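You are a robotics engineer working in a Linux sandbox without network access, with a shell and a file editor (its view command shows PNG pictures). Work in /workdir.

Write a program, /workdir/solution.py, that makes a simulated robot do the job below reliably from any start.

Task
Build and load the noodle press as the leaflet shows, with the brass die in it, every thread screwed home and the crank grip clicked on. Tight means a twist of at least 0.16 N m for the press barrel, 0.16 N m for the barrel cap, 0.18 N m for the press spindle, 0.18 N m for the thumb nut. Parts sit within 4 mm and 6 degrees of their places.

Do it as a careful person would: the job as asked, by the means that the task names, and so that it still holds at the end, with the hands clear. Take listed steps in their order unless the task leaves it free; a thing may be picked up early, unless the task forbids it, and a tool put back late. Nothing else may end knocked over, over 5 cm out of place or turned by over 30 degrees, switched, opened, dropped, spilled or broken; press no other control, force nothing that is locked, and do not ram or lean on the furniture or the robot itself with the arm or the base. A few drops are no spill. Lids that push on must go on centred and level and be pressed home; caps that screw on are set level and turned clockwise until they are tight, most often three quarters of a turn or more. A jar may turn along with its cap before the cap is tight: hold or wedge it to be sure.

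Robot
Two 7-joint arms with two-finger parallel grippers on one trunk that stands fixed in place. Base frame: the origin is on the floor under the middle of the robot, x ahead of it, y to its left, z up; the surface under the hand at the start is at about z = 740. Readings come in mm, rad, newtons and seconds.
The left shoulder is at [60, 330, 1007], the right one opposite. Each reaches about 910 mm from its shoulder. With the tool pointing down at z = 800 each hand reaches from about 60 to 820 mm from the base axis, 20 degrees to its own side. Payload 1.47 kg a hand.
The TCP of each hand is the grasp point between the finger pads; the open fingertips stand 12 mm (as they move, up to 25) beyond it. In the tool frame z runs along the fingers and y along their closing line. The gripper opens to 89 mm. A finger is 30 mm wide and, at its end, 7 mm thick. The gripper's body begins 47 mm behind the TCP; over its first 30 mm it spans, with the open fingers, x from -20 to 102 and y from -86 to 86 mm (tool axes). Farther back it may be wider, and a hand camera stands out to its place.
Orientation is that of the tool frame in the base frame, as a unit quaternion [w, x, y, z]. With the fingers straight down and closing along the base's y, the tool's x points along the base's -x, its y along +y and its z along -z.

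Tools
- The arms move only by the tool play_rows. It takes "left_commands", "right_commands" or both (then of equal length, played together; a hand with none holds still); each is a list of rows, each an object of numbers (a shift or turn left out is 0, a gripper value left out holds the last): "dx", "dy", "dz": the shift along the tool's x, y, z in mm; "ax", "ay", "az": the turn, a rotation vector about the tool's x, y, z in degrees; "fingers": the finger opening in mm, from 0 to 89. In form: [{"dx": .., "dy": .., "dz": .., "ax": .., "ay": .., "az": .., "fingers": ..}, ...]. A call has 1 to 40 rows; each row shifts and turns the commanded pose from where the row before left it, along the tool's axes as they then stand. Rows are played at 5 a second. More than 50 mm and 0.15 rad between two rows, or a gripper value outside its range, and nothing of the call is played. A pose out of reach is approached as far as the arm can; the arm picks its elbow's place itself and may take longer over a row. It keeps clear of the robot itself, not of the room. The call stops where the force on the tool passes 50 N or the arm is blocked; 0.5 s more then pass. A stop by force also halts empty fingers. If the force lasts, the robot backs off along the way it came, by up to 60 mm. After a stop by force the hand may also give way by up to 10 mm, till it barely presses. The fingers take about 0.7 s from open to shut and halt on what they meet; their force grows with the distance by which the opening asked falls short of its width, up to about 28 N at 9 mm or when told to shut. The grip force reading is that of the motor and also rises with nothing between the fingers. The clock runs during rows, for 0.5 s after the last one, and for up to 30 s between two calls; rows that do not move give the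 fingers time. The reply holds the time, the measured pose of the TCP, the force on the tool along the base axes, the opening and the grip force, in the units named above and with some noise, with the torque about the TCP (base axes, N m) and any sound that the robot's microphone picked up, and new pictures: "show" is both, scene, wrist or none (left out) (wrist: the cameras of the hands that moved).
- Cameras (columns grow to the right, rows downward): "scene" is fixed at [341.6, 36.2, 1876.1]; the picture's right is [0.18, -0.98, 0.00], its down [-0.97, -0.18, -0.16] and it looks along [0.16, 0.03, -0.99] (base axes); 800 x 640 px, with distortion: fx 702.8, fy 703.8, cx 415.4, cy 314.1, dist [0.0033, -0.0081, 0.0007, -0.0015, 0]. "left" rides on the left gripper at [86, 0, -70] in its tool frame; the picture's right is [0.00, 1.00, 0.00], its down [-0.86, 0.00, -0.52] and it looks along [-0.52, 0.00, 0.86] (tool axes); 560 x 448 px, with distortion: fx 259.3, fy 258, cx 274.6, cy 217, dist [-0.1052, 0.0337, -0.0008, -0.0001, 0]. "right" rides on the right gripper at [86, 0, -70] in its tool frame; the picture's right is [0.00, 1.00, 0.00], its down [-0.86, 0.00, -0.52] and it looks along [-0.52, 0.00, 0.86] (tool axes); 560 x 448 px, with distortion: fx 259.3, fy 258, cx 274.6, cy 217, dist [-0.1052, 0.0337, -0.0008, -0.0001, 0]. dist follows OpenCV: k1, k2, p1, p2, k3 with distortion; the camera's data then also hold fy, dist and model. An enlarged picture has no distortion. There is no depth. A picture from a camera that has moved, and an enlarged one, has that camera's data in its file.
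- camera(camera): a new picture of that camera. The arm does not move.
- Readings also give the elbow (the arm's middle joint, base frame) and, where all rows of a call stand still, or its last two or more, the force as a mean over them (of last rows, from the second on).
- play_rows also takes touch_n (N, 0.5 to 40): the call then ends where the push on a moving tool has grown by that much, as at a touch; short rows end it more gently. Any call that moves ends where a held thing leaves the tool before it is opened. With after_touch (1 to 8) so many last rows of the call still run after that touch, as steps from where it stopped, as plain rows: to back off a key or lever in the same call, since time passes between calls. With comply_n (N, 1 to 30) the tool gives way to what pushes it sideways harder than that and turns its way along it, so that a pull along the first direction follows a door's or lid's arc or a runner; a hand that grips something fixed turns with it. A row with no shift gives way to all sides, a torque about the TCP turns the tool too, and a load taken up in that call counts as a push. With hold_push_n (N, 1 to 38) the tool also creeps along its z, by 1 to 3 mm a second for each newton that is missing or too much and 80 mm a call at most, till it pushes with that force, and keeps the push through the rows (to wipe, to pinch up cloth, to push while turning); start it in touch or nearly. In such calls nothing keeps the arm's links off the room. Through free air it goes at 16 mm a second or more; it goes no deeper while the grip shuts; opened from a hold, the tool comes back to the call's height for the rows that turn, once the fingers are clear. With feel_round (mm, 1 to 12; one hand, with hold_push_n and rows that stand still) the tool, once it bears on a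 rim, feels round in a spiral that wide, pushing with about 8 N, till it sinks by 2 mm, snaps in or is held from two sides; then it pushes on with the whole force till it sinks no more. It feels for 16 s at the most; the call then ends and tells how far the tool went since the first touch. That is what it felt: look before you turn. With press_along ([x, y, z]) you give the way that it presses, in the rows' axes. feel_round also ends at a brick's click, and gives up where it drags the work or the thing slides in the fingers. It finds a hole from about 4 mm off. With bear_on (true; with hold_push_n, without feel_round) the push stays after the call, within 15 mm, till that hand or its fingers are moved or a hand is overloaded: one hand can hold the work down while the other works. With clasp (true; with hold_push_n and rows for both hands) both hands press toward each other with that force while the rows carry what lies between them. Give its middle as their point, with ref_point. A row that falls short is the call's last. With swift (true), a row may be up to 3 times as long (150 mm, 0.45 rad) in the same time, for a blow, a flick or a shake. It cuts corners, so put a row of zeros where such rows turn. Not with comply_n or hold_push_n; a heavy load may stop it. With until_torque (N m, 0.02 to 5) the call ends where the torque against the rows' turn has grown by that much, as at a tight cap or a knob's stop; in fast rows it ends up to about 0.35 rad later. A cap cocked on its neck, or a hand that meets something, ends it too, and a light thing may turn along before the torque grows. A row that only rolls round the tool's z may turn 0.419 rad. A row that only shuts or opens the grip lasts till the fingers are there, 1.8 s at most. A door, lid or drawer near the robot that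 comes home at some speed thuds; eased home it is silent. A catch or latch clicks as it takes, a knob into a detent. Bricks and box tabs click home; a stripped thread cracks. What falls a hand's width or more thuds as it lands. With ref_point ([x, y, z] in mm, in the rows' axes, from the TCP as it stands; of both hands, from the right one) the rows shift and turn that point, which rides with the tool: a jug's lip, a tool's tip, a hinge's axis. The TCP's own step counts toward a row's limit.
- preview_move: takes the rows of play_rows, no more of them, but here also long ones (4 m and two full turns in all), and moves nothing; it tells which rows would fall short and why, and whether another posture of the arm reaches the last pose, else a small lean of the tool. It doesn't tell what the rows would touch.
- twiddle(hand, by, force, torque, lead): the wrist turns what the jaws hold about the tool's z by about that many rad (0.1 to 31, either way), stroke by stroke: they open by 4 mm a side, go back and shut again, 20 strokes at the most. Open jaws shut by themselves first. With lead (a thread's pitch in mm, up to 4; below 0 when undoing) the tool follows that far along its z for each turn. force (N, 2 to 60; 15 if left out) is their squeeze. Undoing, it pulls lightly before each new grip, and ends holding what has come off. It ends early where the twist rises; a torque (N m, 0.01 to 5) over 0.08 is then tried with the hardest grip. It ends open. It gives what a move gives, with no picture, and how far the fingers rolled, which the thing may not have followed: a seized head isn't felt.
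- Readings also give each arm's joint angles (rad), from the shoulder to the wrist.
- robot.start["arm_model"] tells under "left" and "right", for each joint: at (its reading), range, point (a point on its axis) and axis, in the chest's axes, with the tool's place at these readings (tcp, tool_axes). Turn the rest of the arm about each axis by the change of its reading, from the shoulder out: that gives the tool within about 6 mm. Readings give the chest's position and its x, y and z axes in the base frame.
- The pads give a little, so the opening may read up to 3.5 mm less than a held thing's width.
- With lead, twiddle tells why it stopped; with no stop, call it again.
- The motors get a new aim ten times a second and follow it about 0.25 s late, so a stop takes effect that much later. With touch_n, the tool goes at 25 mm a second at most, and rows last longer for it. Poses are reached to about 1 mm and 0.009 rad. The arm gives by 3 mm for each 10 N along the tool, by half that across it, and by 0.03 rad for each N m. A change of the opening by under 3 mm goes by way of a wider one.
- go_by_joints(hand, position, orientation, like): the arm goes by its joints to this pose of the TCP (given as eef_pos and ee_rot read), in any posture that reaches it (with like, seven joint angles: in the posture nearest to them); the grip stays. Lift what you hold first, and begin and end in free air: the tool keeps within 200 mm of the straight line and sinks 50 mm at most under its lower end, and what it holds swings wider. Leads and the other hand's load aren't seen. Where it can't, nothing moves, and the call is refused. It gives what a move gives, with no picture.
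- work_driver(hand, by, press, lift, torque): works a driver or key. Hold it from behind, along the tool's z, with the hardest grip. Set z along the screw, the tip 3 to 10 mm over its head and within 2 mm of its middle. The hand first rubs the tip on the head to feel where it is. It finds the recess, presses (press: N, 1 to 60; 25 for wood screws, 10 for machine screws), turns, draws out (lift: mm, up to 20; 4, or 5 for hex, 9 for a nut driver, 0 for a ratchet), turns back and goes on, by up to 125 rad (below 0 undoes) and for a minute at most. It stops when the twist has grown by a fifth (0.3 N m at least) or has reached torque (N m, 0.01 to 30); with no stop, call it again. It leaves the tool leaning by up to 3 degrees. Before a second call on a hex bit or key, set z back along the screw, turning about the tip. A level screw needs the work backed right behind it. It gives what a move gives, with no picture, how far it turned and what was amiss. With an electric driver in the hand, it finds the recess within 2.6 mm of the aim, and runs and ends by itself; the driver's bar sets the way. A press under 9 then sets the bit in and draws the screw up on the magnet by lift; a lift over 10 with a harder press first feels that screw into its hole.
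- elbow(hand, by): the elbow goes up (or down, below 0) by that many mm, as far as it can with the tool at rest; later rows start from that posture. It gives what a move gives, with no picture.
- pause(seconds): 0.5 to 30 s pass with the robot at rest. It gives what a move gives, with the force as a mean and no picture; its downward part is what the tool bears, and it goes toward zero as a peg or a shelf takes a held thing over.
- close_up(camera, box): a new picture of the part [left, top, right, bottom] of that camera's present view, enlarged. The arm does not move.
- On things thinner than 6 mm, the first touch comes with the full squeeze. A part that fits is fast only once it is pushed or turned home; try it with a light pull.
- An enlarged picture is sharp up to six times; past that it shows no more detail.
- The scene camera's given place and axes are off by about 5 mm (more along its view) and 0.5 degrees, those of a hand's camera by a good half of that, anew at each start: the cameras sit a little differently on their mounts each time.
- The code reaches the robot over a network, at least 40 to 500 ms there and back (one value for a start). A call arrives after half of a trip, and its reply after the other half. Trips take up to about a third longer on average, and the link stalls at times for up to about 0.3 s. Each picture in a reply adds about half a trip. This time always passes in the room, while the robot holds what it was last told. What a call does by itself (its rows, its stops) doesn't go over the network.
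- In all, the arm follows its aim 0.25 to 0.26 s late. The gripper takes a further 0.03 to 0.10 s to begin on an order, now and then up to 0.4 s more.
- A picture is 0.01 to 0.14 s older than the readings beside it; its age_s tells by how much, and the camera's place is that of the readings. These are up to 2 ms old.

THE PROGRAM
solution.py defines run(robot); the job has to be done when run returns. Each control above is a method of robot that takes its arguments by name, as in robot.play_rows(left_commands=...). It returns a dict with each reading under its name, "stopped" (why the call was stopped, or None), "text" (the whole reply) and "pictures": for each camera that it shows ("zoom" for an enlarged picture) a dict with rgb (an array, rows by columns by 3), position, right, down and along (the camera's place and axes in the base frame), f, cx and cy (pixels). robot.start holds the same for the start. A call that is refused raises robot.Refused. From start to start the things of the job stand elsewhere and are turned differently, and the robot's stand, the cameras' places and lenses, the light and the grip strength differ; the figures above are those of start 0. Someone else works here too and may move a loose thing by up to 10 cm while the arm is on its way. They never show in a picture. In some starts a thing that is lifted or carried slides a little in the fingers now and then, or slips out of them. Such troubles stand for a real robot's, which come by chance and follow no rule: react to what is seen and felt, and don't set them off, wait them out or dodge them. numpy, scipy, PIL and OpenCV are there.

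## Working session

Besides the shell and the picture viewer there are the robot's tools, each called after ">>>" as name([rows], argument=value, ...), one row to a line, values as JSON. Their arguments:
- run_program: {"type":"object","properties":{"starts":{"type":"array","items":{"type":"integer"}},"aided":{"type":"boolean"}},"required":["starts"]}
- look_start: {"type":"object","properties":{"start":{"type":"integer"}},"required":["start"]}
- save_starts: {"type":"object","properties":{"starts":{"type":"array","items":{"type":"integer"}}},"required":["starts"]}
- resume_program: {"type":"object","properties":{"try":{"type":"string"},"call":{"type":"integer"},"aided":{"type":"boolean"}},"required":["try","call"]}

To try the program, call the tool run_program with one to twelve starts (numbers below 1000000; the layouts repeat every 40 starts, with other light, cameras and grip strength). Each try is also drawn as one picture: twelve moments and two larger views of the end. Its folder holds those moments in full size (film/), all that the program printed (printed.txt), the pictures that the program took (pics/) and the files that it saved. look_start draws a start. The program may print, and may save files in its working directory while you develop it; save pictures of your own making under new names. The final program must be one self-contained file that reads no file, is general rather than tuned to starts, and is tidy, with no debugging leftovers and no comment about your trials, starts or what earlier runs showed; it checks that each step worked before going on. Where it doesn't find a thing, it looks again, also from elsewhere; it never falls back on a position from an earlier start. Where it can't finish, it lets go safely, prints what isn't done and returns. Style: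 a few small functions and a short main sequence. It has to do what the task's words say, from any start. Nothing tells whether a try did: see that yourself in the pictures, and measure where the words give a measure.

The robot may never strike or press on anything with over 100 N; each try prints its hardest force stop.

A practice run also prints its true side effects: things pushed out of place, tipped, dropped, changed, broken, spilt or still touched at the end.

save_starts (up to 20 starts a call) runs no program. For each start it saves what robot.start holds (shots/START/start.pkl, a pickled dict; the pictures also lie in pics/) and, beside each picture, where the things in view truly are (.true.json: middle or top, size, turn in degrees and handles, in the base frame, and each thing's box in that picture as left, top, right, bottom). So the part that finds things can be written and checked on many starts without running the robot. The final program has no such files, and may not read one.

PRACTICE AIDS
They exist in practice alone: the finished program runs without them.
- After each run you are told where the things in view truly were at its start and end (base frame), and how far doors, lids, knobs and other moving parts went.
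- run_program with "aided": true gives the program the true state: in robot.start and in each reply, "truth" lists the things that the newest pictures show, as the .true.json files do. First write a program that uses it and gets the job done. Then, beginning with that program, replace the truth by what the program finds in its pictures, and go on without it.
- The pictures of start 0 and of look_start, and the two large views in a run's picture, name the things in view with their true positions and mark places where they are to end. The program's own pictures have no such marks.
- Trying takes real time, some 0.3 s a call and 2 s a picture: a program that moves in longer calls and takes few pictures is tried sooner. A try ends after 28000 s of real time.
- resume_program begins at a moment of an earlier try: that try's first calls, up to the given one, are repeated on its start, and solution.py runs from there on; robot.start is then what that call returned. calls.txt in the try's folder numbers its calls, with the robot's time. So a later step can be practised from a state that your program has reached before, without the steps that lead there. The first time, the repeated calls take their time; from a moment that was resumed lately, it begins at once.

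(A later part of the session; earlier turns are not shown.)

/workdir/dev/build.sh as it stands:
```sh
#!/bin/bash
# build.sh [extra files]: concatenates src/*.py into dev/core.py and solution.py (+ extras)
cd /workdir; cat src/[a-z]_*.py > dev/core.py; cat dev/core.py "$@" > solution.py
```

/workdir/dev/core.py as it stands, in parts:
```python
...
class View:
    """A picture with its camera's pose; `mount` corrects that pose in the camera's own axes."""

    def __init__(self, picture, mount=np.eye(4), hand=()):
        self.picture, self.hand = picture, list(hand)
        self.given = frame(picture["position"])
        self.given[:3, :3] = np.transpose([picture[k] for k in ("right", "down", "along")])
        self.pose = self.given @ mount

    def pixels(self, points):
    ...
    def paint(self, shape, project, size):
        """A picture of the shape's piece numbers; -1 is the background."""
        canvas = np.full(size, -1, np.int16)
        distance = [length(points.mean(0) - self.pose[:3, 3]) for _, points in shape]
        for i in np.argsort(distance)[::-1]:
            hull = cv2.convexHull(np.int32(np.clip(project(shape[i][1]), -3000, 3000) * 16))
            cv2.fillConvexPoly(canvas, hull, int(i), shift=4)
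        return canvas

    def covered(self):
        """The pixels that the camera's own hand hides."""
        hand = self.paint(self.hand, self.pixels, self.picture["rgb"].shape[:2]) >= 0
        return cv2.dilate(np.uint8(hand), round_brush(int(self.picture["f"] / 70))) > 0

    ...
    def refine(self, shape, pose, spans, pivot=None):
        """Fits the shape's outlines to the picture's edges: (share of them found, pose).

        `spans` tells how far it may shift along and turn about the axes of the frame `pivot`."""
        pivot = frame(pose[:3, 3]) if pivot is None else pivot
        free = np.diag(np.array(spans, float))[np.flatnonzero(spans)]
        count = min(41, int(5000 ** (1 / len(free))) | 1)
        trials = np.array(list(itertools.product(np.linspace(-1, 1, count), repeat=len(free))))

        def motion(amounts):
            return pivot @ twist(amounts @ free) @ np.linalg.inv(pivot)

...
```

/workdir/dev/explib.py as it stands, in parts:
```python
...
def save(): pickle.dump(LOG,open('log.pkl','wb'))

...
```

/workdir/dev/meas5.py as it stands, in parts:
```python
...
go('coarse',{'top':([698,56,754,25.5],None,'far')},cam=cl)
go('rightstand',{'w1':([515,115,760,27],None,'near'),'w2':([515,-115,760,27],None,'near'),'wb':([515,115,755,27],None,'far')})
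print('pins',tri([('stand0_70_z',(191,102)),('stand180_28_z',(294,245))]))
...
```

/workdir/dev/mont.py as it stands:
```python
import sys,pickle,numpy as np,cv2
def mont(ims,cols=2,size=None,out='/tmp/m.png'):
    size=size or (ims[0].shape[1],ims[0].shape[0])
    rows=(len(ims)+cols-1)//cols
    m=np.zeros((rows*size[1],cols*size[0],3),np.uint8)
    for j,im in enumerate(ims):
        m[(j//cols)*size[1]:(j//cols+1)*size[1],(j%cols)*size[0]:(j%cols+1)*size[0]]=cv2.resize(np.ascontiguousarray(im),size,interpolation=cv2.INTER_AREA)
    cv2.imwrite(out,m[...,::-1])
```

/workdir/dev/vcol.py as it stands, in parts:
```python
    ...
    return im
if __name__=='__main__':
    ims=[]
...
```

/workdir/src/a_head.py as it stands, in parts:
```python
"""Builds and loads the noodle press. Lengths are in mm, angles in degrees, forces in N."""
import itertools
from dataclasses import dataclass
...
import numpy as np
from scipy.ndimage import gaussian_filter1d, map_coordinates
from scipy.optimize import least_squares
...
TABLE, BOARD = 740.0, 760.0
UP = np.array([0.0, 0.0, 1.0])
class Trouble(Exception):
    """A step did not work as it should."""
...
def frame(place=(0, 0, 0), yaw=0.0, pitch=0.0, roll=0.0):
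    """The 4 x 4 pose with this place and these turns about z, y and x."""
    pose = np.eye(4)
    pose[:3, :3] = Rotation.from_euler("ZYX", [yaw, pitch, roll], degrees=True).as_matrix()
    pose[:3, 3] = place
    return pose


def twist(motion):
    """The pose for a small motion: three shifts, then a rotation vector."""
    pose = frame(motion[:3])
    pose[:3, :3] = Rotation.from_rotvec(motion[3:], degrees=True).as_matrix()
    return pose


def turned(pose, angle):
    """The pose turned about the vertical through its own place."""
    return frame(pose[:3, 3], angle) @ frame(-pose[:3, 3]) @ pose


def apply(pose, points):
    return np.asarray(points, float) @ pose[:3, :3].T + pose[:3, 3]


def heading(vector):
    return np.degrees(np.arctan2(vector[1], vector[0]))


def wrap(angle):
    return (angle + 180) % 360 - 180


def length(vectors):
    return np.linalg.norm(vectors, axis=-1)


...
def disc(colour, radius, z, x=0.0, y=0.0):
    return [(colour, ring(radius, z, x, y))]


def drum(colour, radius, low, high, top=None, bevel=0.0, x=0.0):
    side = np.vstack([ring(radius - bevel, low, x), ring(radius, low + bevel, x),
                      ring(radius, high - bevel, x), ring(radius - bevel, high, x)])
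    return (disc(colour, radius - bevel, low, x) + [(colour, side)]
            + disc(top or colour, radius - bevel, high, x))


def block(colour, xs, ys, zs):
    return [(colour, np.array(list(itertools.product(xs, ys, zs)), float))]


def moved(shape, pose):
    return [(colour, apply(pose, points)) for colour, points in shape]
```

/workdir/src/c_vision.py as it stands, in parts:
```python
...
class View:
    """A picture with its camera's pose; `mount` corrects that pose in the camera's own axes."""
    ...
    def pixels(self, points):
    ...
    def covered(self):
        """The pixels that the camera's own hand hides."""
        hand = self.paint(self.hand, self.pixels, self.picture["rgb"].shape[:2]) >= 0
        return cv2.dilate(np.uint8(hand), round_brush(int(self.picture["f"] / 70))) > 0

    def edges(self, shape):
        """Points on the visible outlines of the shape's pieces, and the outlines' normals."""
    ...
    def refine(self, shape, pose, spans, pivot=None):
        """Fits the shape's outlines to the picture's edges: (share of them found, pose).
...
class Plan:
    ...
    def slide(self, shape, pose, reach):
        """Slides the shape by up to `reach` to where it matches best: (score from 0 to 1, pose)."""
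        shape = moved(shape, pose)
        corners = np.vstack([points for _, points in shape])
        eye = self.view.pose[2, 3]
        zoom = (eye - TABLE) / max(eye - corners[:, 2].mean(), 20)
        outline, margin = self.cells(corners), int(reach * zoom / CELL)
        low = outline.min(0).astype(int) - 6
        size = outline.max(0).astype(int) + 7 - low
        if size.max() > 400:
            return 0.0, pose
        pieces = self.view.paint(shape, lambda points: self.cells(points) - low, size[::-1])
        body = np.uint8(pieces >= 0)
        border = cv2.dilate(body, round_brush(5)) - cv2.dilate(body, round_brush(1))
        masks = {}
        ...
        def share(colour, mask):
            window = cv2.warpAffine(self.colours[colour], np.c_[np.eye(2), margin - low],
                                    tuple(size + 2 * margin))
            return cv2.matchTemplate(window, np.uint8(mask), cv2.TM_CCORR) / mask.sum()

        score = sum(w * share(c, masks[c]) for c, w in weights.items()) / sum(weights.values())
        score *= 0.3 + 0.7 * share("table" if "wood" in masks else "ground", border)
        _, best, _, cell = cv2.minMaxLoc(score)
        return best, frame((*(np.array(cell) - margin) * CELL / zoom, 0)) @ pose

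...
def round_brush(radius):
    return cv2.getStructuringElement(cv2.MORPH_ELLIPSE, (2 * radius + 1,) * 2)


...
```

```bash
cd /workdir/src; cat > d_arm.py <<'E'
# ---------------------------------------------------------------- the arms
# A stance is the vector (x, y, z, yaw, tilt, lean) of a tool. With all angles 0 its fingers point
# down and its camera lies toward +x; tilt turns it about the closing line and lifts the camera.

def tools(stances):
    """The tool poses of one or many stances."""
    flat = np.reshape(stances, (-1, 6))
    poses = np.tile(np.eye(4), (len(flat), 1, 1))
    poses[:, :3, :3] = Rotation.from_euler("ZYX", flat[:, 3:] * (1, -1, 1) + (0, 0, 180), degrees=True).as_matrix()
    poses[:, :3, 3] = flat[:, :3]
    return poses.reshape(*np.shape(stances)[:-1], 4, 4)


def holding(point, place, angles):
    """The stance with these angles that brings a point of the tool to a place."""
    return np.append(place - apply(tools((0, 0, 0, *angles)), point), angles)


def raised(stance, height):
    return stance + (0, 0, height, 0, 0, 0)


def between(start, goal, step, turn=7.0):
    """Evenly spaced stances from just after `start` up to `goal`."""
    way = goal - start
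    count = int(max(length(way[:3]) / step, length(way[3:]) / turn)) + 1
    return np.linspace(start, goal, count + 1)[1:]


def row(start, goal, share=1.0):
    """The row that leads from one tool pose to another, or that share of it."""
    step = np.linalg.inv(start) @ goal
    amounts = np.append(step[:3, 3], Rotation.from_matrix(step[:3, :3]).as_rotvec(degrees=True))
    return dict(zip(("dx", "dy", "dz", "ax", "ay", "az"), (share * amounts).tolist()))


def fingertip(opening):
    """How far the fingertips stand beyond the TCP."""
    return np.sqrt(55 ** 2 - (opening / 2 - 9) ** 2) - 29.7


def hand_shape(opening):
    """Blocks that enclose the hand, in the tool's frame."""
    tip, inner = fingertip(opening), opening / 2
    shape = (block("hand", (-29, 29), (-54, 54), (-44, -75)) + block("hand", (-40, 40), (-54, 54), (-75, -150))
             + block("hand", (-64, -35), (-22, 22), (-77, -125)) + block("hand", (40, 114), (-22, 22), (-64, -140))
             + block("hand", (-48, 48), (-48, 48), (-150, -290)))
    for side in (-1, 1):
        shape += block("hand", (-15, 15), (side * inner, side * (inner + 7)), (tip, tip - 14))
        shape += block("hand", (-15, 15), (side * inner, side * (inner + 13)), (tip - 14, tip - 40))
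        links = [(inner, tip - 40), (0, -50), (inner + 16, tip - 38), (min(inner + 60, 95), tip - 78)]
        shape += [("hand", np.array([(x, side * y, z) for x in (-18, 18) for y, z in links]))]
    return shape


@functools.cache
def hand_points(opening):
    """Points that cover the hand's surface."""
    found = []
    for _, corners in hand_shape(opening):
        box = corners.reshape(2, 2, 2, 3)
        counts = [int(length(np.diff(box, axis=i)).max() / gap) + 2 for i, gap in enumerate((11, 11, 22))]
        grid = zoom(box, (*np.divide(counts, 2), 1), order=1)
        skin = np.ones(counts, bool)
        skin[1:-1, 1:-1, 1:-1] = False
        found.append(grid[skin])
    return np.vstack(found)


class Arm:
    def __init__(self, robot, side):
        start = robot.start
        self.robot, self.side, self.sign = robot, side, 1 if side == "left" else -1
        self.shoulder = np.add(start["chest position"], start["arm_model"][side]["point"][0])
        self.parking = np.array([250, 560 * self.sign, 1080, 100 * self.sign, 0, 0], float)
        self.mount = np.eye(4)      # the correction of its camera's pose
        self.stand = None           # the stand's pose as this arm measures it
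        self.load = None            # the name of the part that it holds, and that part's pose in the tool
        self.note(start, anew=True)
        self.lens = start["pictures"][side]
        self.camera = np.linalg.inv(self.tool) @ View(self.lens).given

    def note(self, reply, anew=False):
        """Takes in the readings; `anew` if the commanded pose has become the measured one."""
        turn = Rotation.from_quat(np.roll(reply[self.side + "_ee_rot"], -1))
        self.reply, self.opening = reply, reply[self.side + "_opening"]
        self.tool = frame(reply[self.side + "_eef_pos"])
        self.tool[:3, :3] = turn.as_matrix()
        if anew:
            yaw, pitch, roll = turn.as_euler("ZYX", degrees=True)
            wrist = self.bearing(self.tool[:3, 3]) + self.sign * np.degrees(reply[self.side + "_joint angles"][6])
            self.stance = np.append(self.tool[:3, 3], (wrist + wrap(yaw - wrist), -pitch, wrap(roll - 180)))

    def bearing(self, places):
        return heading((places[..., :3] - self.shoulder).T)

    def unwound(self, stance):
        """The same stance with its yaw in the wrist's range."""
        bearing = self.bearing(stance)
        return np.array([*stance[:3], bearing + wrap(stance[3] - bearing), *stance[4:]])

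    def wrists(self, stances):
        """The two centres of the wrist: on the tool's axis, and at the end of the forearm."""
        poses = tools(stances)
        along = poses[:, :3, 2]
        outer = poses[:, :3, 3] - 247 * along
        across = np.cross(along, np.cross(outer - self.shoulder, along))
        return outer, outer - 76 * across / length(across)[:, None]

    def strain(self, stances):
        """How near these stances come to the arm's limits; over 1 is out of reach."""
        outer, inner = self.wrists(stances)
        span = length(inner - self.shoulder)
        roll = np.arccos(np.clip(((outer - inner) * tools(stances)[:, :3, 0]).sum(1) / 76, -1, 1))
        wound = np.maximum(np.degrees(roll), abs(stances[:, 3] - self.bearing(stances)))
        return max(span.max() / 638, 230 / span.min(), wound.max() / 150)

    def body(self, stances, opening, load=np.empty((0, 3))):
        """Points on the hand, its load and the forearm's underside, at all these stances."""
        poses = tools(stances)
        hand = np.vstack([hand_points(round(opening)), load]) @ poses[:, :3, :3].mT + poses[:, None, :3, 3]
        outer, inner = self.wrists(stances)
        span = length(inner - self.shoulder)[:, None]
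        ahead = (inner - self.shoulder) / span
        aside = np.cross(UP, ahead) / length(ahead[:, :2])[:, None]
        foot = (span ** 2 + 297 ** 2 - 351 ** 2) / (2 * span)
        elbow = self.shoulder + foot * ahead + np.sqrt(np.maximum(297 ** 2 - foot ** 2, 0)) * np.cross(ahead, aside)
        spine = np.vstack([np.linspace(elbow, inner, 16), np.linspace(inner, outer, 4)]) - 60 * UP
        forearm = spine + np.linspace(-80, 80, 9)[:, None, None, None] * aside
        return np.vstack([hand.reshape(-1, 3), forearm.reshape(-1, 3)])

    def play(self, rows, **options):
        """Plays rows; tells whether a touch that was asked for ended them."""
        self.note(self.robot.play_rows(**{self.side + "_commands": rows}, **options))
        reply = self.reply
        if reply["stopped"] or "hold_push_n" in options:
            self.note(self.robot.play_rows(**{self.side + "_commands": [{}]}), anew=True)
        self.heard = reply["text"]
        if self.load and ("left the tool" in self.heard or self.opening < 1):
            raise Trouble(f"the {self.load[0]} slipped out of the fingers")
        if reply["stopped"] and not options:
            raise Trouble(f"the {self.side} arm was stopped: {reply['stopped']}")
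        return bool(reply["stopped"])

    def move(self, *goals, step=40.0, **options):
        """Goes through the stances in straight legs; tells whether a touch ended it."""
        path = [self.stance]
        for goal in goals:
            path += [*between(path[-1], goal, step), goal]
        poses = tools(np.array(path))
        rows = [row(a, b) for a, b in zip(poses, poses[1:])]
        for start in range(0, len(rows), 40):
            if self.play(rows[start:start + 40], **options):
                return True
        self.stance = path[-1]
        if length(self.tool[:3, 3] - self.stance[:3]) > 15:
            self.note(self.reply, anew=True)
            raise Trouble(f"the {self.side} arm fell short")
        return False

    def settle(self, goal, point=(0, 0, 0), tolerance=0.4, step=10.0):
        """Goes to a stance nearby and corrects until this point of the tool is in its place."""
        self.move(goal, step=step)
        for _ in range(6):
            miss = apply(tools(goal), point) - apply(self.tool, point)
            if length(miss * (1, 1, 0.5)) < tolerance:
                break
            self.play([row(self.tool, tools(goal), 0.7), {}])

    def fingers(self, opening):
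        self.play([{"fingers": float(min(opening, 89))}])

    def view(self, around=None):
        """A new picture of the hand's camera: whole, or enlarged about some points."""
        if around is None:
            picture = self.robot.camera(camera=self.side)["pictures"][self.side]
        else:
            whole = View(self.lens)
            whole.pose = self.tool @ self.camera @ self.mount
            spots, limit = whole.pixels(around), np.array(self.lens["rgb"].shape[1::-1])
            size = limit * np.clip((np.ptp(spots, axis=0) / limit).max() + 0.1, 0.2, 1)
            corner = np.clip((spots.min(0) + spots.max(0) - size) / 2, 0, limit - size)
            box = [int(value) for value in (*corner, *(corner + size))]
            picture = self.robot.close_up(camera=self.side, box=box)["pictures"]["zoom"]
        shape = hand_shape(self.opening)
        return View(picture, self.mount, moved(shape[:1] + shape[5:], self.tool))


E
cat > e_plan.py <<'E'
# ---------------------------------------------------------------- finding room

TRAVEL_GAP = 16                 # the room kept on the way
GAPS = (12, 8, 5, 2)            # the room that is tried for beside the hand at work


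class Relief:
    """A height map of what stands on the table."""
    CORNER, SIZE, CELL = np.array([0, -900]), (900, 620), 2.0

    def __init__(self, shape, walls, target=()):
        heights = self.drawn(shape)
        cv2.fillPoly(heights, [np.int32((wall - self.CORNER) / self.CELL) for wall in walls], 1015.0)
        own = self.drawn(target)
        self.maps = {gap: np.maximum(cv2.dilate(heights, round_brush(round(gap / self.CELL))), own) for gap in GAPS}
        brush = round_brush(round(TRAVEL_GAP / self.CELL))
        self.maps[TRAVEL_GAP] = cv2.dilate(np.maximum(heights, own), brush) + TRAVEL_GAP

    def drawn(self, shape):
        heights = np.full(self.SIZE, TABLE, np.float32)
        for _, points in sorted(shape, key=lambda piece: piece[1][:, 2].max()):
            hull = cv2.convexHull(np.int32(np.round((points[:, :2] - self.CORNER) / self.CELL)))
            cv2.fillConvexPoly(heights, hull, float(points[:, 2].max()))
        return heights

    def clear(self, points, gap=TRAVEL_GAP):
        columns, rows = np.int32((points[:, :2] - self.CORNER) / self.CELL + 0.5).T
        below = self.maps[gap][np.clip(rows, 0, self.SIZE[0] - 1), np.clip(columns, 0, self.SIZE[1] - 1)]
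        return bool((points[:, 2] > below).all())


@dataclass
class Approach:
    """A stance at work, the stance above it from which the arm may travel, and how poor they are."""
    cost: float
    arm: Arm
    stance: np.ndarray
    hover: np.ndarray


def approach(arm, relief, stance, openings, least, load=np.empty((0, 3)), sink=0.0):
    """Rates going straight down to a stance, from at least `least` above it; None if it can't be done."""
    stance = arm.unwound(stance)
    if arm.strain(np.array([raised(stance, -sink), raised(stance, least)])) > 1:
        return None
    if not relief.clear(arm.body(stance[None], min(openings)), GAPS[-1]):
        return None
    hovers = (raised(stance, least + extra) for extra in (0, 20, 40, 70, 100, 140, 190))
    hover = next((h for h in hovers if relief.clear(arm.body(h[None], max(openings), load))), None)
    if hover is None or arm.strain(hover[None]) > 1:
        return None
    points = arm.body(between(hover, stance, 25), max(openings))
    gap = next((gap for gap in GAPS if relief.clear(points, gap)), None)
    if gap is None:
        return None
    cost = (60 / gap + 0.4 * abs(stance[4]) + 0.03 * (hover[2] - stance[2])
            + 0.03 * abs(stance[3] - arm.bearing(stance)) + 40 * max(0, arm.strain(hover[None]) - 0.9))
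    return Approach(cost, arm, stance, hover)


def route(arm, relief, goal, opening, load=np.empty((0, 3)), start=None):
    """The shortest chain of straight legs to the goal that is free and in reach; None if there is none."""
    start = arm.stance if start is None else start
    stops = [start, goal]
    for end, height, inward in itertools.product((start, goal), (0, 50, 120, 200, 300), (0, 0.25)):
        stop = raised(end, height)
        stop[:2] += inward * (arm.shoulder[:2] - end[:2])
        stops.append(stop)
    for bearing, distance, z in itertools.product((-40, -10, 25), (380, 500), (950, 1120)):
        place = apply(frame(arm.shoulder, bearing * arm.sign), (distance, 0, 0))
        stops.append(np.array([*place[:2], z, *(start[3:] + goal[3:]) / 2]))

    def effort(a, b):
        return max(length((stops[a] - stops[b])[:3]), 4 * length((stops[a] - stops[b])[3:])) + 60 * (a != b)

    def free(a, b):
        way = between(stops[a], stops[b], 22)
        if a == 0 and not length((stops[b] - start)[[0, 1, 3, 4, 5]]):
            way = way[-1:]      # straight up is always a way out
        return arm.strain(way) <= max(1, arm.strain(start[None])) and all(
            relief.clear(arm.body(part, opening, load)) for part in np.array_split(way, len(way) // 8 + 1))

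    queue, reached = [(0.0, 0.0, [0])], set()
    while queue:
        _, spent, path = heapq.heappop(queue)
        if path[-1] in reached or len(path) > 1 and not free(*path[-2:]):
            continue
        if path[-1] == 1:
            return [stops[i] for i in path[1:]]
        reached.add(path[-1])
        for i in set(range(len(stops))) - reached:
            total = spent + effort(path[-1], i)
            heapq.heappush(queue, (total + effort(i, 1), total, path + [i]))
    return None


E
sed -i 's/^import itertools/import functools\nimport heapq\nimport itertools/; s/gaussian_filter1d, map_coordinates/gaussian_filter1d, map_coordinates, zoom/' a_head.py
sed -i 's/zoom = (eye/gain = (eye/; s/reach \* zoom/reach * gain/; s/CELL \/ zoom/CELL \/ gain/' c_vision.py
cd ../dev; ./build.sh; cat > tcal.py <<'E'
from core import *
import pickle,time
from mont import mont
np.set_printoptions(precision=2,suppress=True,linewidth=200)
L={}
for r in ('004','005'): L.update({l[0]:l for l in pickle.load(open(f'../runs/{r}_start7/log.pkl','rb'))})
def mk(l,mount=np.eye(4),op=89):
    T=np.eye(4);T[:3,:3]=l[3];T[:3,3]=l[2]; sh=hand_shape(op)
    return View(l[4],mount,moved(sh[:1]+sh[5:],T))
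def draw(v,shape,pose,z=1):
    im=v.picture['rgb'].copy(); im[v.covered()]//=2
    im=cv2.resize(im,None,fx=z,fy=z,interpolation=cv2.INTER_CUBIC)
    p,n=v.edges(moved(shape,pose))
    for u in (v.pixels(p)+.5)*z-.5: cv2.circle(im,tuple(np.int32(u*16)),12,(255,0,255),-1,cv2.LINE_AA,4)
    return im
COLLAR=drum('brass',30,85.2,91.6)[1:]+disc('grey',26.8,91.7)
MARKS=[disc('steel',4.65,1.4,x,y) for x in(-56,56) for y in (-136,136)]+[COLLAR]
def calib(views,stand,show=False):
    S=[];ims=[]
    for v in views:
        q,P=v.refine(block('wood',(-68,68),(-148,148),(-.1,0))+sum(MARKS,[]),stand,(8,8,0,0,0,3))
        qs=[]
        for m in MARKS:
            q2,P2=v.refine(m,P,(3,3,0,0,0,0)); c=m[-1][1].mean(0); qs.append(q2)
            if q2>.4: S.append((v,c,v.pixels(apply(P2,c))))
        if show: print(round(q,2),P[:3,3],np.array(qs)); ims.append(draw(v,sum(MARKS,[]),P))
    def res(t):
        out=[]
        for v,c,u in S:
            w=View(v.picture,twist(t[:6])); X=apply(stand@frame((t[6],t[7],0),t[8]),c)
            out.append((w.pixels(X)-u)*length(X-w.pose[:3,3])/w.picture['f'])
        return np.append(out,t[:6]*[.02,.02,.02,.2,.2,.2])
    r=least_squares(res,np.zeros(9),loss='soft_l1',f_scale=.3)
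    print(len(S),r.x,'res',np.median(abs(r.fun)),abs(r.fun).max())
    if show: mont(ims,3); print(r.fun[:-6].reshape(-1,2).T)
    return twist(r.x[:6])
if __name__=='__main__':
    tags=[t for t in L if t.startswith('rightstand') and not t.endswith('_z')]
    t0=time.time(); M=calib([mk(L[t]) for t in tags],frame((515,0,760)),True); print(time.time()-t0)
    calib([mk(L[t]) for t in tags[::2]],frame((515,0,760)))
    calib([mk(L[t]) for t in tags[1::2]],frame((515,0,760)))
    calib([mk(L[t+'_z']) for t in tags],frame((515,0,760)))
    np.save('mount7.npy',M)
E
python -c "import numpy; print(numpy.__version__)"; python tcal.py
```

```text
2.3.5
0.35 [508.71   6.06 760.  ] [0.34 0.53 0.17 0.91 0.38]
0.54 [514.13  -2.44 760.  ] [0.89 0.43 0.96 0.4  0.78]
0.41 [516.79  -7.18 760.  ] [0.32 0.   0.94 0.   0.36]
0.36 [515.18   3.35 760.  ] [0.25 0.93 0.29 0.13 0.44]
0.46 [515.23   2.35 760.  ] [0.26 0.94 0.3  0.3  0.53]
0.39 [519.7    3.84 760.  ] [0.   0.14 0.   0.84 0.43]
0.48 [519.79   7.02 760.  ] [0.16 0.8  0.22 0.86 0.61]
17 [ 3.02 -2.68  1.5   0.13 -0.37 -0.05  0.04  0.52 -0.38] res 0.24826371928365462 5.664807798395302
[[ 0.02  0.11 -0.16 -4.46  0.27 -4.65  0.12 -0.05 -0.14 -1.4   1.03 -0.01 -0.39  0.08  1.18  1.15  0.06]
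 [-1.78 -2.08  0.08  2.49 -0.28  4.17  2.53 -1.28 -0.11  0.23  0.28  5.66 -0.51  0.28 -0.35 -0.2   0.08]]
2.3727591037750244
8 [-1.28 -4.53  2.15 -0.1   1.13 -1.93 -0.54  0.23  1.86] res 0.22282137042218397 5.958346278203752
9 [ 7.92  1.36 -2.68  0.42 -1.94  1.01  0.29  3.37 -2.21] res 0.2219143073717244 3.1289581461684604
16 [ 2.9  -2.14  1.42  0.26 -0.55  0.54 -0.    0.85 -0.96] res 0.20030191115620172 5.818837770169294
```

View /tmp/m.png

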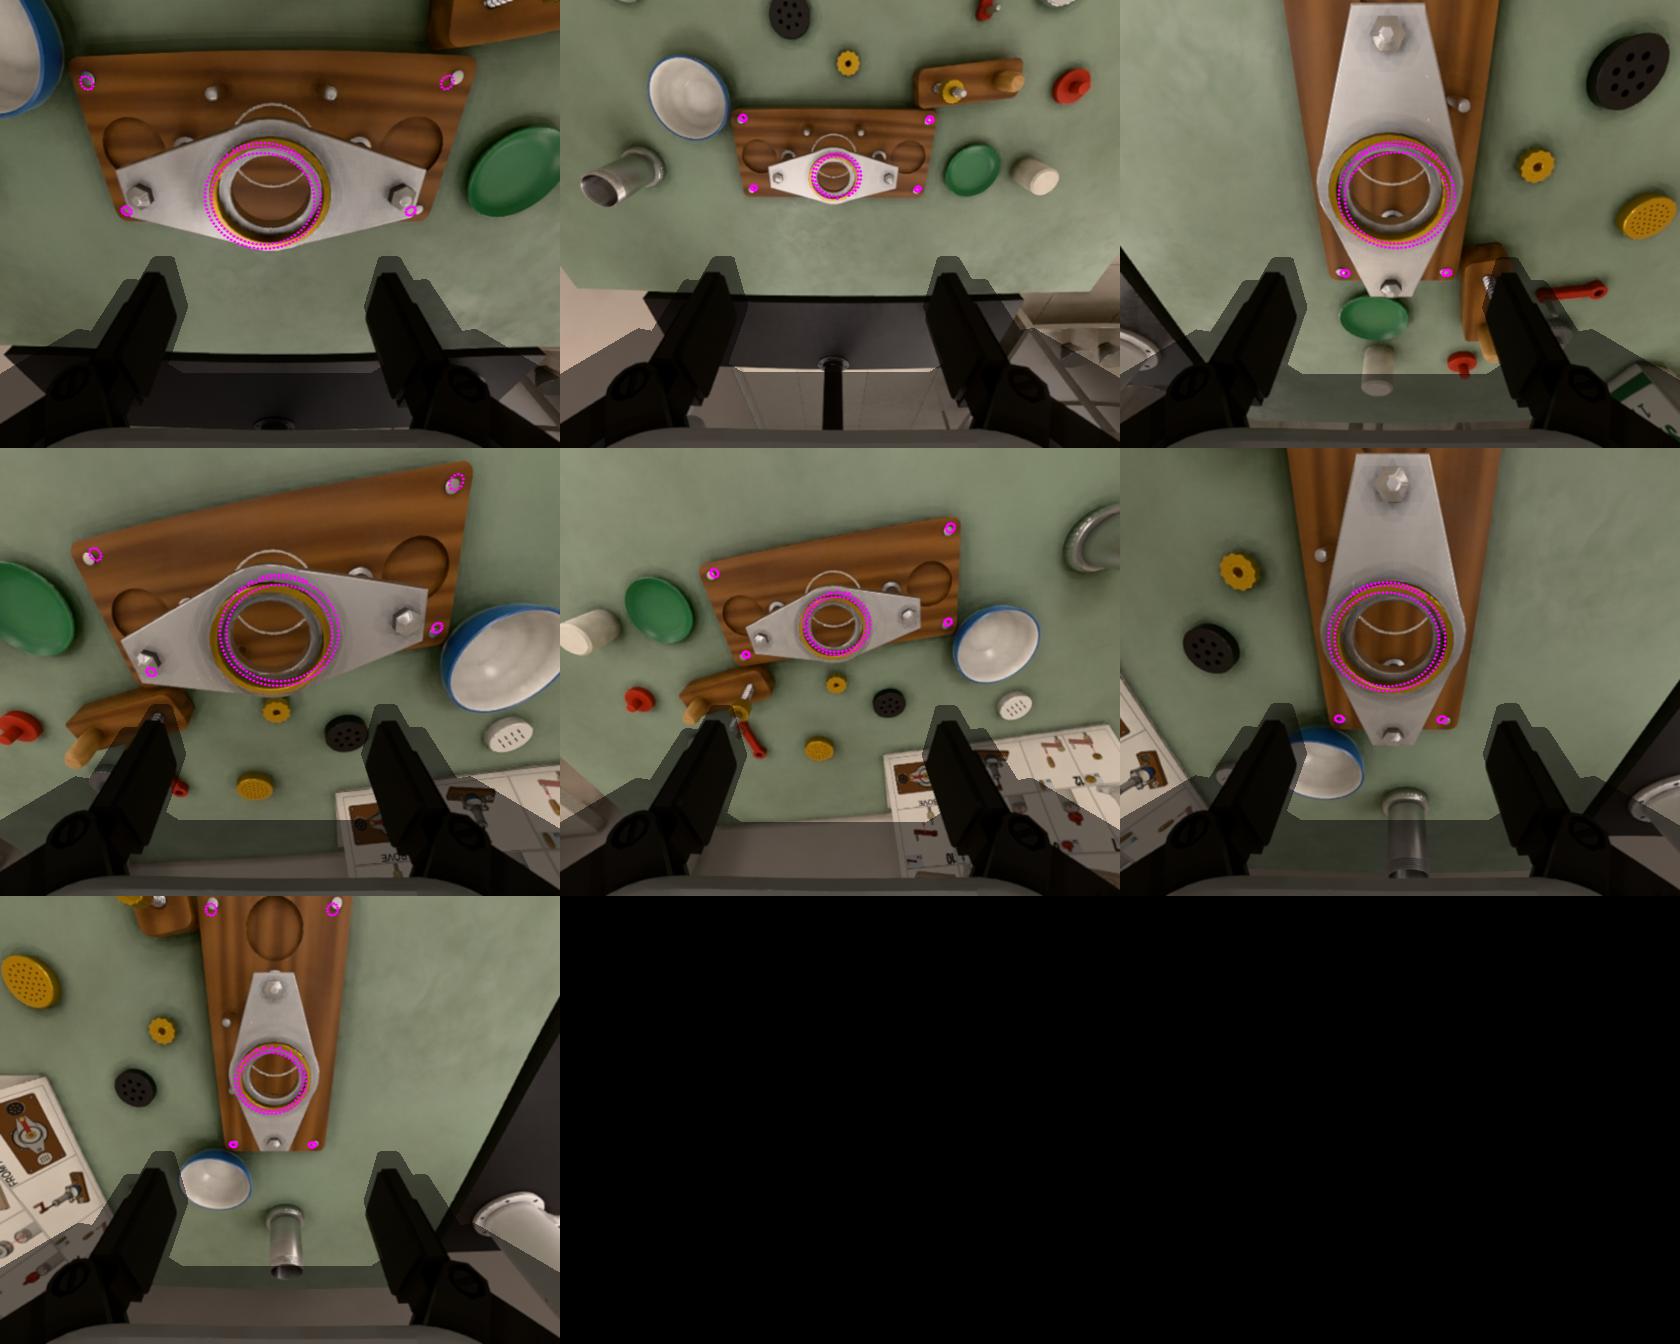

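```bash
cd /workdir/src; cat > c_vision.py <<'E'
# ---------------------------------------------------------------- seeing

def first(items):
    return items[0]


def round_brush(radius):
    return cv2.getStructuringElement(cv2.MORPH_ELLIPSE, (2 * radius + 1,) * 2)


def table_colour(picture):
    rgb = picture["rgb"][::3, ::3].reshape(-1, 3) + 4.0
    return np.median(rgb[(rgb[:, 1] > np.maximum(rgb[:, 0], 40)) & (rgb[:, 1] > 1.1 * rgb[:, 2])], 0)


def sort_colours(rgb, table):
    """Masks by colour name, and the brightness; both are judged against the table's colour."""
    red, light, blue = np.moveaxis(np.log((np.maximum(rgb, 0) + 4) / table), -1, 0)
    red, blue = red - light, blue - light
    black = (light < -1.05) & (red < 0.4)
    grey = (red > -0.03) & (red < 0.28) & (red + blue > 0.12) & ~black
    brass = (blue < -0.5) & (red > 0.1) & (red < 0.3 - 0.12 * blue) & ~black
    scarlet = red > 0.7 - 0.15 * blue
    masks = dict(
        table=(abs(red) < 0.08) & (blue > -0.6) & (blue < 0.12) & ~grey & ~black,
        wood=(red > 0.35) & (blue < -0.2) & ~brass & ~scarlet,
        beech=(red > 0.25) & (red < 0.58) & (blue < -0.15) & (light > -0.45) & ~brass,
        blue=(blue > 0.2) & (red < 0.05), green=(red < -0.25) & (blue < 0),
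        grey=grey, black=black, steel=grey | black, brass=brass, red=scarlet)
    return masks, np.float32(np.nan_to_num(light))


class View:
    """A picture with its camera's pose; `mount` corrects that pose in the camera's own axes."""

    def __init__(self, picture, mount=np.eye(4), hand=(), table=None):
        self.picture, self.hand = picture, hand
        self.table = table_colour(picture) if table is None else table
        self.given = frame(picture["position"])
        self.given[:3, :3] = np.transpose([picture[k] for k in ("right", "down", "along")])
        self.pose = self.given @ mount

    def pixels(self, points):
        lens = self.picture
        local = apply(np.linalg.inv(self.pose), points)
        depth = np.maximum(local[..., 2], 0.5 * length(local[..., :2]) + 1e-6)
        x, y = local[..., 0] / depth, local[..., 1] / depth
        k1, k2, p1, p2, k3 = lens.get("dist", np.zeros(5))
        r2 = x * x + y * y
        scale = 1 + r2 * (k1 + r2 * (k2 + r2 * k3))
        u = x * scale + 2 * p1 * x * y + p2 * (r2 + 2 * x * x)
        v = y * scale + 2 * p2 * x * y + p1 * (r2 + 2 * y * y)
        return np.stack([lens["f"] * u + lens["cx"], lens.get("fy", lens["f"]) * v + lens["cy"]], -1)

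    def paint(self, shape, project=None, size=None):
        """A picture of the shape's piece numbers; -1 is the background."""
        canvas = np.full(size or self.picture["rgb"].shape[:2], -1, np.int16)
        distance = [length(points.mean(0) - self.pose[:3, 3]) for _, points in shape]
        for i in np.argsort(distance)[::-1]:
            corners = np.clip((project or self.pixels)(shape[i][1]), -3000, 3000)
            cv2.fillConvexPoly(canvas, cv2.convexHull(np.int32(corners * 16)), int(i), shift=4)
        return canvas

    @functools.cached_property
    def covered(self):
        """The pixels that the camera's own hand hides."""
        return cv2.dilate(np.uint8(self.paint(self.hand) >= 0), round_brush(int(self.picture["f"] / 100))) > 0

    def edges(self, shape):
        """Points on the pieces' visible outlines, their normals, and the colours inside and outside."""
        pieces, found = self.paint(shape), []
        for i, (_, corners) in enumerate(shape):
            hull = cv2.convexHull(np.float32(self.pixels(corners)), returnPoints=False)[:, 0]
            loop = corners[np.append(hull, hull[0])]
            run = np.append(0, np.cumsum(length(np.diff(self.pixels(loop), axis=0))))
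            steps = np.linspace(0, run[-1], max(12, int(run[-1] / 4)), endpoint=False)
            points = np.transpose([np.interp(steps, run, axis) for axis in loop.T])
            spots = self.pixels(points)
            normals = (np.roll(spots, -1, 0) - np.roll(spots, 1, 0))[:, ::-1] * (1, -1)
            normals /= length(normals)[:, None] + 1e-9
            inside, outside = (map_coordinates(pieces, (spots + by * normals).T[::-1], order=0, cval=-1)
                               for by in (-1.5, 2.5))
            shown = (inside == i) & ~map_coordinates(self.covered, spots.T[::-1], order=0)
            found.append([values[shown] for values in (points, normals, inside, outside)])
        points, normals, inside, outside = map(np.concatenate, zip(*found))
        names = np.array([colour for colour, _ in shape] + [""])
        return points, normals, names[inside], names[outside]

    def evidence(self, points, normals, inside, outside, reach):
        """Along each normal: offsets in pixels, and how clear an edge of the right colours lies at each."""
        offsets = np.arange(-2 * reach, 2 * reach + 1) / 2
        where = np.float32(self.pixels(points)[:, None] + offsets[:, None] * normals[:, None])
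        smooth = cv2.GaussianBlur(np.float32(self.picture["rgb"]), (0, 0), 0.7)
        lines = cv2.remap(smooth, where, None, cv2.INTER_CUBIC, borderMode=cv2.BORDER_REPLICATE)
        slope = length(gaussian_filter1d(lines, 1.5, axis=1, order=1))
        peaks = (slope > np.roll(slope, 1, 1)) & (slope >= np.roll(slope, -1, 1))
        peaks = peaks * slope ** 2 / (slope ** 2 + 2.0 ** 2)
        for colour, mask in sort_colours(lines, self.table)[0].items():
            inner, outer = (inside == colour)[:, None], (outside == colour)[:, None]
            agrees = (np.roll(mask, 5, 1) == inner) & (np.roll(mask, -5, 1) == outer)
            peaks = np.where((inner | outer) & ~agrees, 0.4 * peaks, peaks)
        return offsets, peaks

    def refine(self, shape, pose, spans, pivot=None):
        """Fits the shape's outlines to the picture's edges: (share of them found, pose).

        `spans` tells how far it may shift along and turn about the axes of the frame `pivot`."""
        pivot = frame(pose[:3, 3]) if pivot is None else pivot
        free = np.diag(np.array(spans, float))[np.flatnonzero(spans)]
        count = min(41, int(5000 ** (1 / len(free))) | 1)
        trials = np.array(list(itertools.product(np.linspace(-1, 1, count), repeat=len(free))))

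        def motion(amounts):
            return pivot @ twist(amounts @ free) @ np.linalg.inv(pivot)

        for coarse in (True, False):
            points, normals, *colours = self.edges(moved(shape, pose))
            if len(points) < 10:
                return 0.0, pose
            scale = self.picture["f"] / length(points - self.pose[:3, 3]).mean()
            shifts = [self.pixels(apply(motion(0.1 * unit), points)) - self.pixels(points) for unit in np.eye(len(free))]
            slopes = 10 * (shifts * normals).sum(-1).T
            offsets, edges = self.evidence(points, normals, *colours, int(abs(slopes).sum(1).max() + scale + 5))
            amounts = np.zeros(len(free))
            if coarse:
                blurred = gaussian_filter1d(edges, max(2, 0.8 * scale, 2 * abs(slopes).max() / count), axis=1)
                cells = np.int32(2 * (trials @ slopes.T - offsets[0]) + 0.5)
                amounts = trials[blurred[np.arange(len(points)), cells].sum(1).argmax()]
            for width in np.maximum(0.8, scale * np.repeat([0.6, 0.4], 5)):
                pull = edges * np.exp(-0.5 * ((offsets - (slopes @ amounts)[:, None]) / width) ** 2)
                weights, aims = pull.max(1), pull @ offsets / (pull.sum(1) + 1e-9)
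                stiffness = (slopes.T * weights) @ slopes + 10 * width ** 2 * np.eye(len(free))
                amounts = np.linalg.solve(stiffness, (slopes.T * weights) @ aims)
            pose = motion(amounts) @ pose
        return weights.mean(), pose


class Plan:
    """A view redrawn as a map of the table and sorted into colours."""
    AREA, CELL = np.array([[190, -700], [1080, 700]]), 1.5

    def __init__(self, view):
        self.view = view
        cells = np.meshgrid(*[np.arange(*span, self.CELL) for span in self.AREA.T])
        where = np.float32(view.pixels(np.dstack([*cells, np.full_like(cells[0], TABLE)])))
        rgb = np.where(view.covered[..., None], np.nan, np.float32(view.picture["rgb"]))
        rgb = cv2.remap(rgb, where, None, cv2.INTER_LINEAR, borderValue=(np.nan,) * 3)
        masks, light = sort_colours(rgb, view.table)
        self.colours = {name: np.uint8(mask) for name, mask in masks.items()}
        small, white = round_brush(2), masks["grey"] & (light > 0)
        inside = cv2.erode(cv2.morphologyEx(self.colours["grey"], cv2.MORPH_CLOSE, small), small)
        marked = cv2.dilate((cv2.morphologyEx(light, cv2.MORPH_BLACKHAT, small) > 0.16) & inside, round_brush(6))
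        self.colours.update(
            slotted=marked & (white | inside), plain=white & (1 - marked), seen=np.uint8(rgb[..., 0] >= 0),
            ground=np.uint8(masks["table"] | masks["wood"] & ~masks["beech"] | masks["green"]),
            hole=np.uint8(light < cv2.GaussianBlur(light, (0, 0), 6) - 0.15))

    def cells(self, points):
        """Where these points appear in the map."""
        eye = self.view.pose[:3, 3]
        rays = points - eye
        places = eye[:2] + rays[..., :2] * (eye[2] - TABLE) / np.maximum(-rays[..., 2:], 20)
        return (places - self.AREA[0]) / self.CELL

    def slide(self, shape, pose, reach):
        """Slides the shape by up to `reach` to where its colours match best: (score up to 1, pose)."""
        shape = moved(shape, pose)
        corners, eye = points_of(shape), self.view.pose[2, 3]
        gain = (eye - TABLE) / max(eye - corners[:, 2].mean(), 20) / self.CELL
        outline, margin = self.cells(corners), int(reach * gain)
        low = outline.min(0).astype(int) - 6
        size = outline.max(0).astype(int) + 7 - low
        if size.max() > 400:
            return 0.0, pose
        pieces = self.view.paint(shape, lambda points: self.cells(points) - low, tuple(size[::-1]))
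        body = np.uint8(pieces >= 0)
        border = cv2.dilate(body, round_brush(5)) - cv2.dilate(body, round_brush(1))
        masks = {}
        for i, (colour, _) in enumerate(shape):
            if colour in self.colours and (pieces == i).any():
                masks[colour] = masks.get(colour, False) | (pieces == i)

        def share(colour, mask):
            window = cv2.warpAffine(self.colours[colour], np.c_[np.eye(2), margin - low], tuple(size + 2 * margin))
            return cv2.matchTemplate(window, np.uint8(mask), cv2.TM_CCORR) / mask.sum()

        weights = {colour: mask.sum() ** 0.5 for colour, mask in masks.items()}
        score = sum(weight * share(colour, masks[colour]) for colour, weight in weights.items())
        score = score / (sum(weights.values()) + 1e-9) * (0.3 + 0.7 * share("table" if "wood" in masks else "ground", border))
        _, best, _, cell = cv2.minMaxLoc(score)
        return best, frame((*(np.array(cell) - margin) / gain, 0)) @ pose

    def search(self, shape, rests, tile=90):
        """The best matches of a shape on the table; `rests` are its possible poses at x = y = 0."""
        main = next(colour for colour, _ in shape if colour in self.colours)
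        window = (int(1.5 * tile / self.CELL),) * 2
        likely = np.minimum(cv2.boxFilter(self.colours[main], cv2.CV_32F, window, normalize=False) / 50,
                            cv2.boxFilter(self.colours["ground"], cv2.CV_32F, window) / 0.25)
        found = []
        for spot in itertools.product(*[np.arange(low + tile / 2, high, tile) for low, high in self.AREA.T]):
            poses = [frame((*spot, 0)) @ rest for rest in rests]
            middle = self.cells(apply(poses[0], points_of(shape).mean(0)))
            if map_coordinates(likely, middle[::-1, None], order=0)[0] > 1:
                found.append(max((self.slide(shape, pose, 0.6 * tile) for pose in poses), key=first))
        found = sorted(found, key=first, reverse=True)[:6]
        for turn in (8, 3) if len(rests) > 1 else (0, 0):
            found = [max((self.slide(shape, turned(pose, by), 12) for by in {-turn, 0, turn}), key=first)
                     for _, pose in found]
        return found

    def walls(self, beyond):
        """The outlines of whatever is large and stands farther out than x = `beyond`."""
        filled = cv2.morphologyEx(self.colours["seen"] & (1 - self.colours["table"]), cv2.MORPH_CLOSE, round_brush(2))
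        filled[:, :int((beyond - self.AREA[0, 0]) / self.CELL)] = 0
        large = cv2.morphologyEx(filled | (1 - self.colours["seen"]), cv2.MORPH_OPEN, np.ones((80, 80), np.uint8))
        outlines, _ = cv2.findContours(filled & cv2.dilate(large & filled, round_brush(25)), cv2.RETR_EXTERNAL, cv2.CHAIN_APPROX_SIMPLE)
        return [outline[:, 0] * self.CELL + self.AREA[0] for outline in outlines]


E
cat >> a_head.py <<'E'
def points_of(shape):
    return np.vstack([points for _, points in shape])


E
cd ../dev; ./build.sh; python - <<'E'
s=open('tcal.py').read()
s=s.replace("v.covered()","v.covered").replace("p,n=v.edges","p,n,*_=v.edges")
s=s.replace("return View(l[4],mount,moved(sh[:1]+sh[5:],T))","return View(l[4],mount,moved(sh[:1]+sh[5:],T),TC[l[1]])")
s=s.replace("def mk(","TC={'right':table_colour(L['rightstand0_1080'][4]),'left':table_colour(L['bowl_b'][4])}\ndef mk(")
s=s.replace("""disc('grey',26.8,91.7)""","disc('mirror',26.8,91.7)").replace("disc('steel',4.65","disc('grey',4.65")
s=s.replace("""        q,P=v.refine(block('wood',(-68,68),(-148,148),(-.1,0))+sum(MARKS,[]),stand,(8,8,0,0,0,3))
        qs=[]
        for m in MARKS:
            q2,P2=v.refine(m,P,(3,3,0,0,0,0)); c=m[-1][1].mean(0); qs.append(q2)
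            if q2>.4: S.append((v,c,v.pixels(apply(P2,c))))
        if show: print(round(q,2),P[:3,3],np.array(qs)); ims.append(draw(v,sum(MARKS,[]),P))
""","""        plan=Plan(v); qs=[]; sh=[]
        for m in MARKS:
            q,P=plan.slide(m,stand,14)
            q2,P2=v.refine(m,P,(2,2,0,0,0,0)); c=m[-1][1].mean(0); qs+=[q,q2]; sh+=moved(m,P2)
            if q2>.4 and q>.2: S.append((v,c,v.pixels(apply(P2,c))))
        if show: print(np.array(qs)); ims.append(draw(v,sh,np.eye(4)))
""").replace("w=View(v.picture,twist(t[:6]))","w=View(v.picture,twist(t[:6]),table=1)")
open('tcal.py','w').write(s)
E
python tcal.py
```

```text
[0.65 0.65 0.6  0.52 0.85 1.   0.85 0.95 0.25 0.34]
[0.53 0.95 0.74 0.94 0.94 1.   0.89 0.95 0.1  0.48]
[0.64 1.   0.   0.   0.8  0.92 0.   0.   0.29 0.36]
[0.88 0.98 0.83 0.9  0.6  0.46 0.76 0.88 0.3  0.37]
[0.84 0.98 0.85 0.95 0.7  0.94 0.8  0.92 0.3  0.61]
[0.   0.   0.79 0.91 0.   0.   0.64 0.89 0.3  0.39]
[0.51 0.93 0.83 0.95 0.65 0.97 0.74 0.74 0.28 0.6 ]
26 [ 2.16 -3.94  1.71  0.05 -0.04 -0.33 -0.19  0.07  0.19] res 0.13460562447738852 3.6856022921994067
[[ 0.08  0.29 -0.02 -0.05  0.22 -0.26 -0.11 -0.42  0.01  0.03 -0.44 -0.78  1.45 -0.72 -0.1  -0.13  0.34  0.18 -0.28 -0.12 -0.11  0.5   0.52  0.16  0.69  0.  ]
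 [-0.11  0.1  -0.07 -0.04  0.1  -0.2  -0.2  -0.14 -0.08 -0.07 -0.17 -0.02 -3.69 -0.08 -0.08  0.28  0.06  0.32  0.39 -0.15  0.17 -0.14  0.35  0.    0.51  0.59]]
3.011390209197998
16 [ 1.86 -4.05  1.6   0.    0.06 -0.38 -0.15  0.08  0.27] res 0.15811231922749439 0.5740533725857975
10 [ 1.57 -3.63  2.02  0.14 -0.02 -0.2  -0.01  0.12  0.09] res 0.1060036283230627 3.3484112191786104
27 [ 2.14 -3.39  1.78  0.15 -0.09 -0.26 -0.13  0.1   0.1 ] res 0.13831667525794591 3.560764363680978
```

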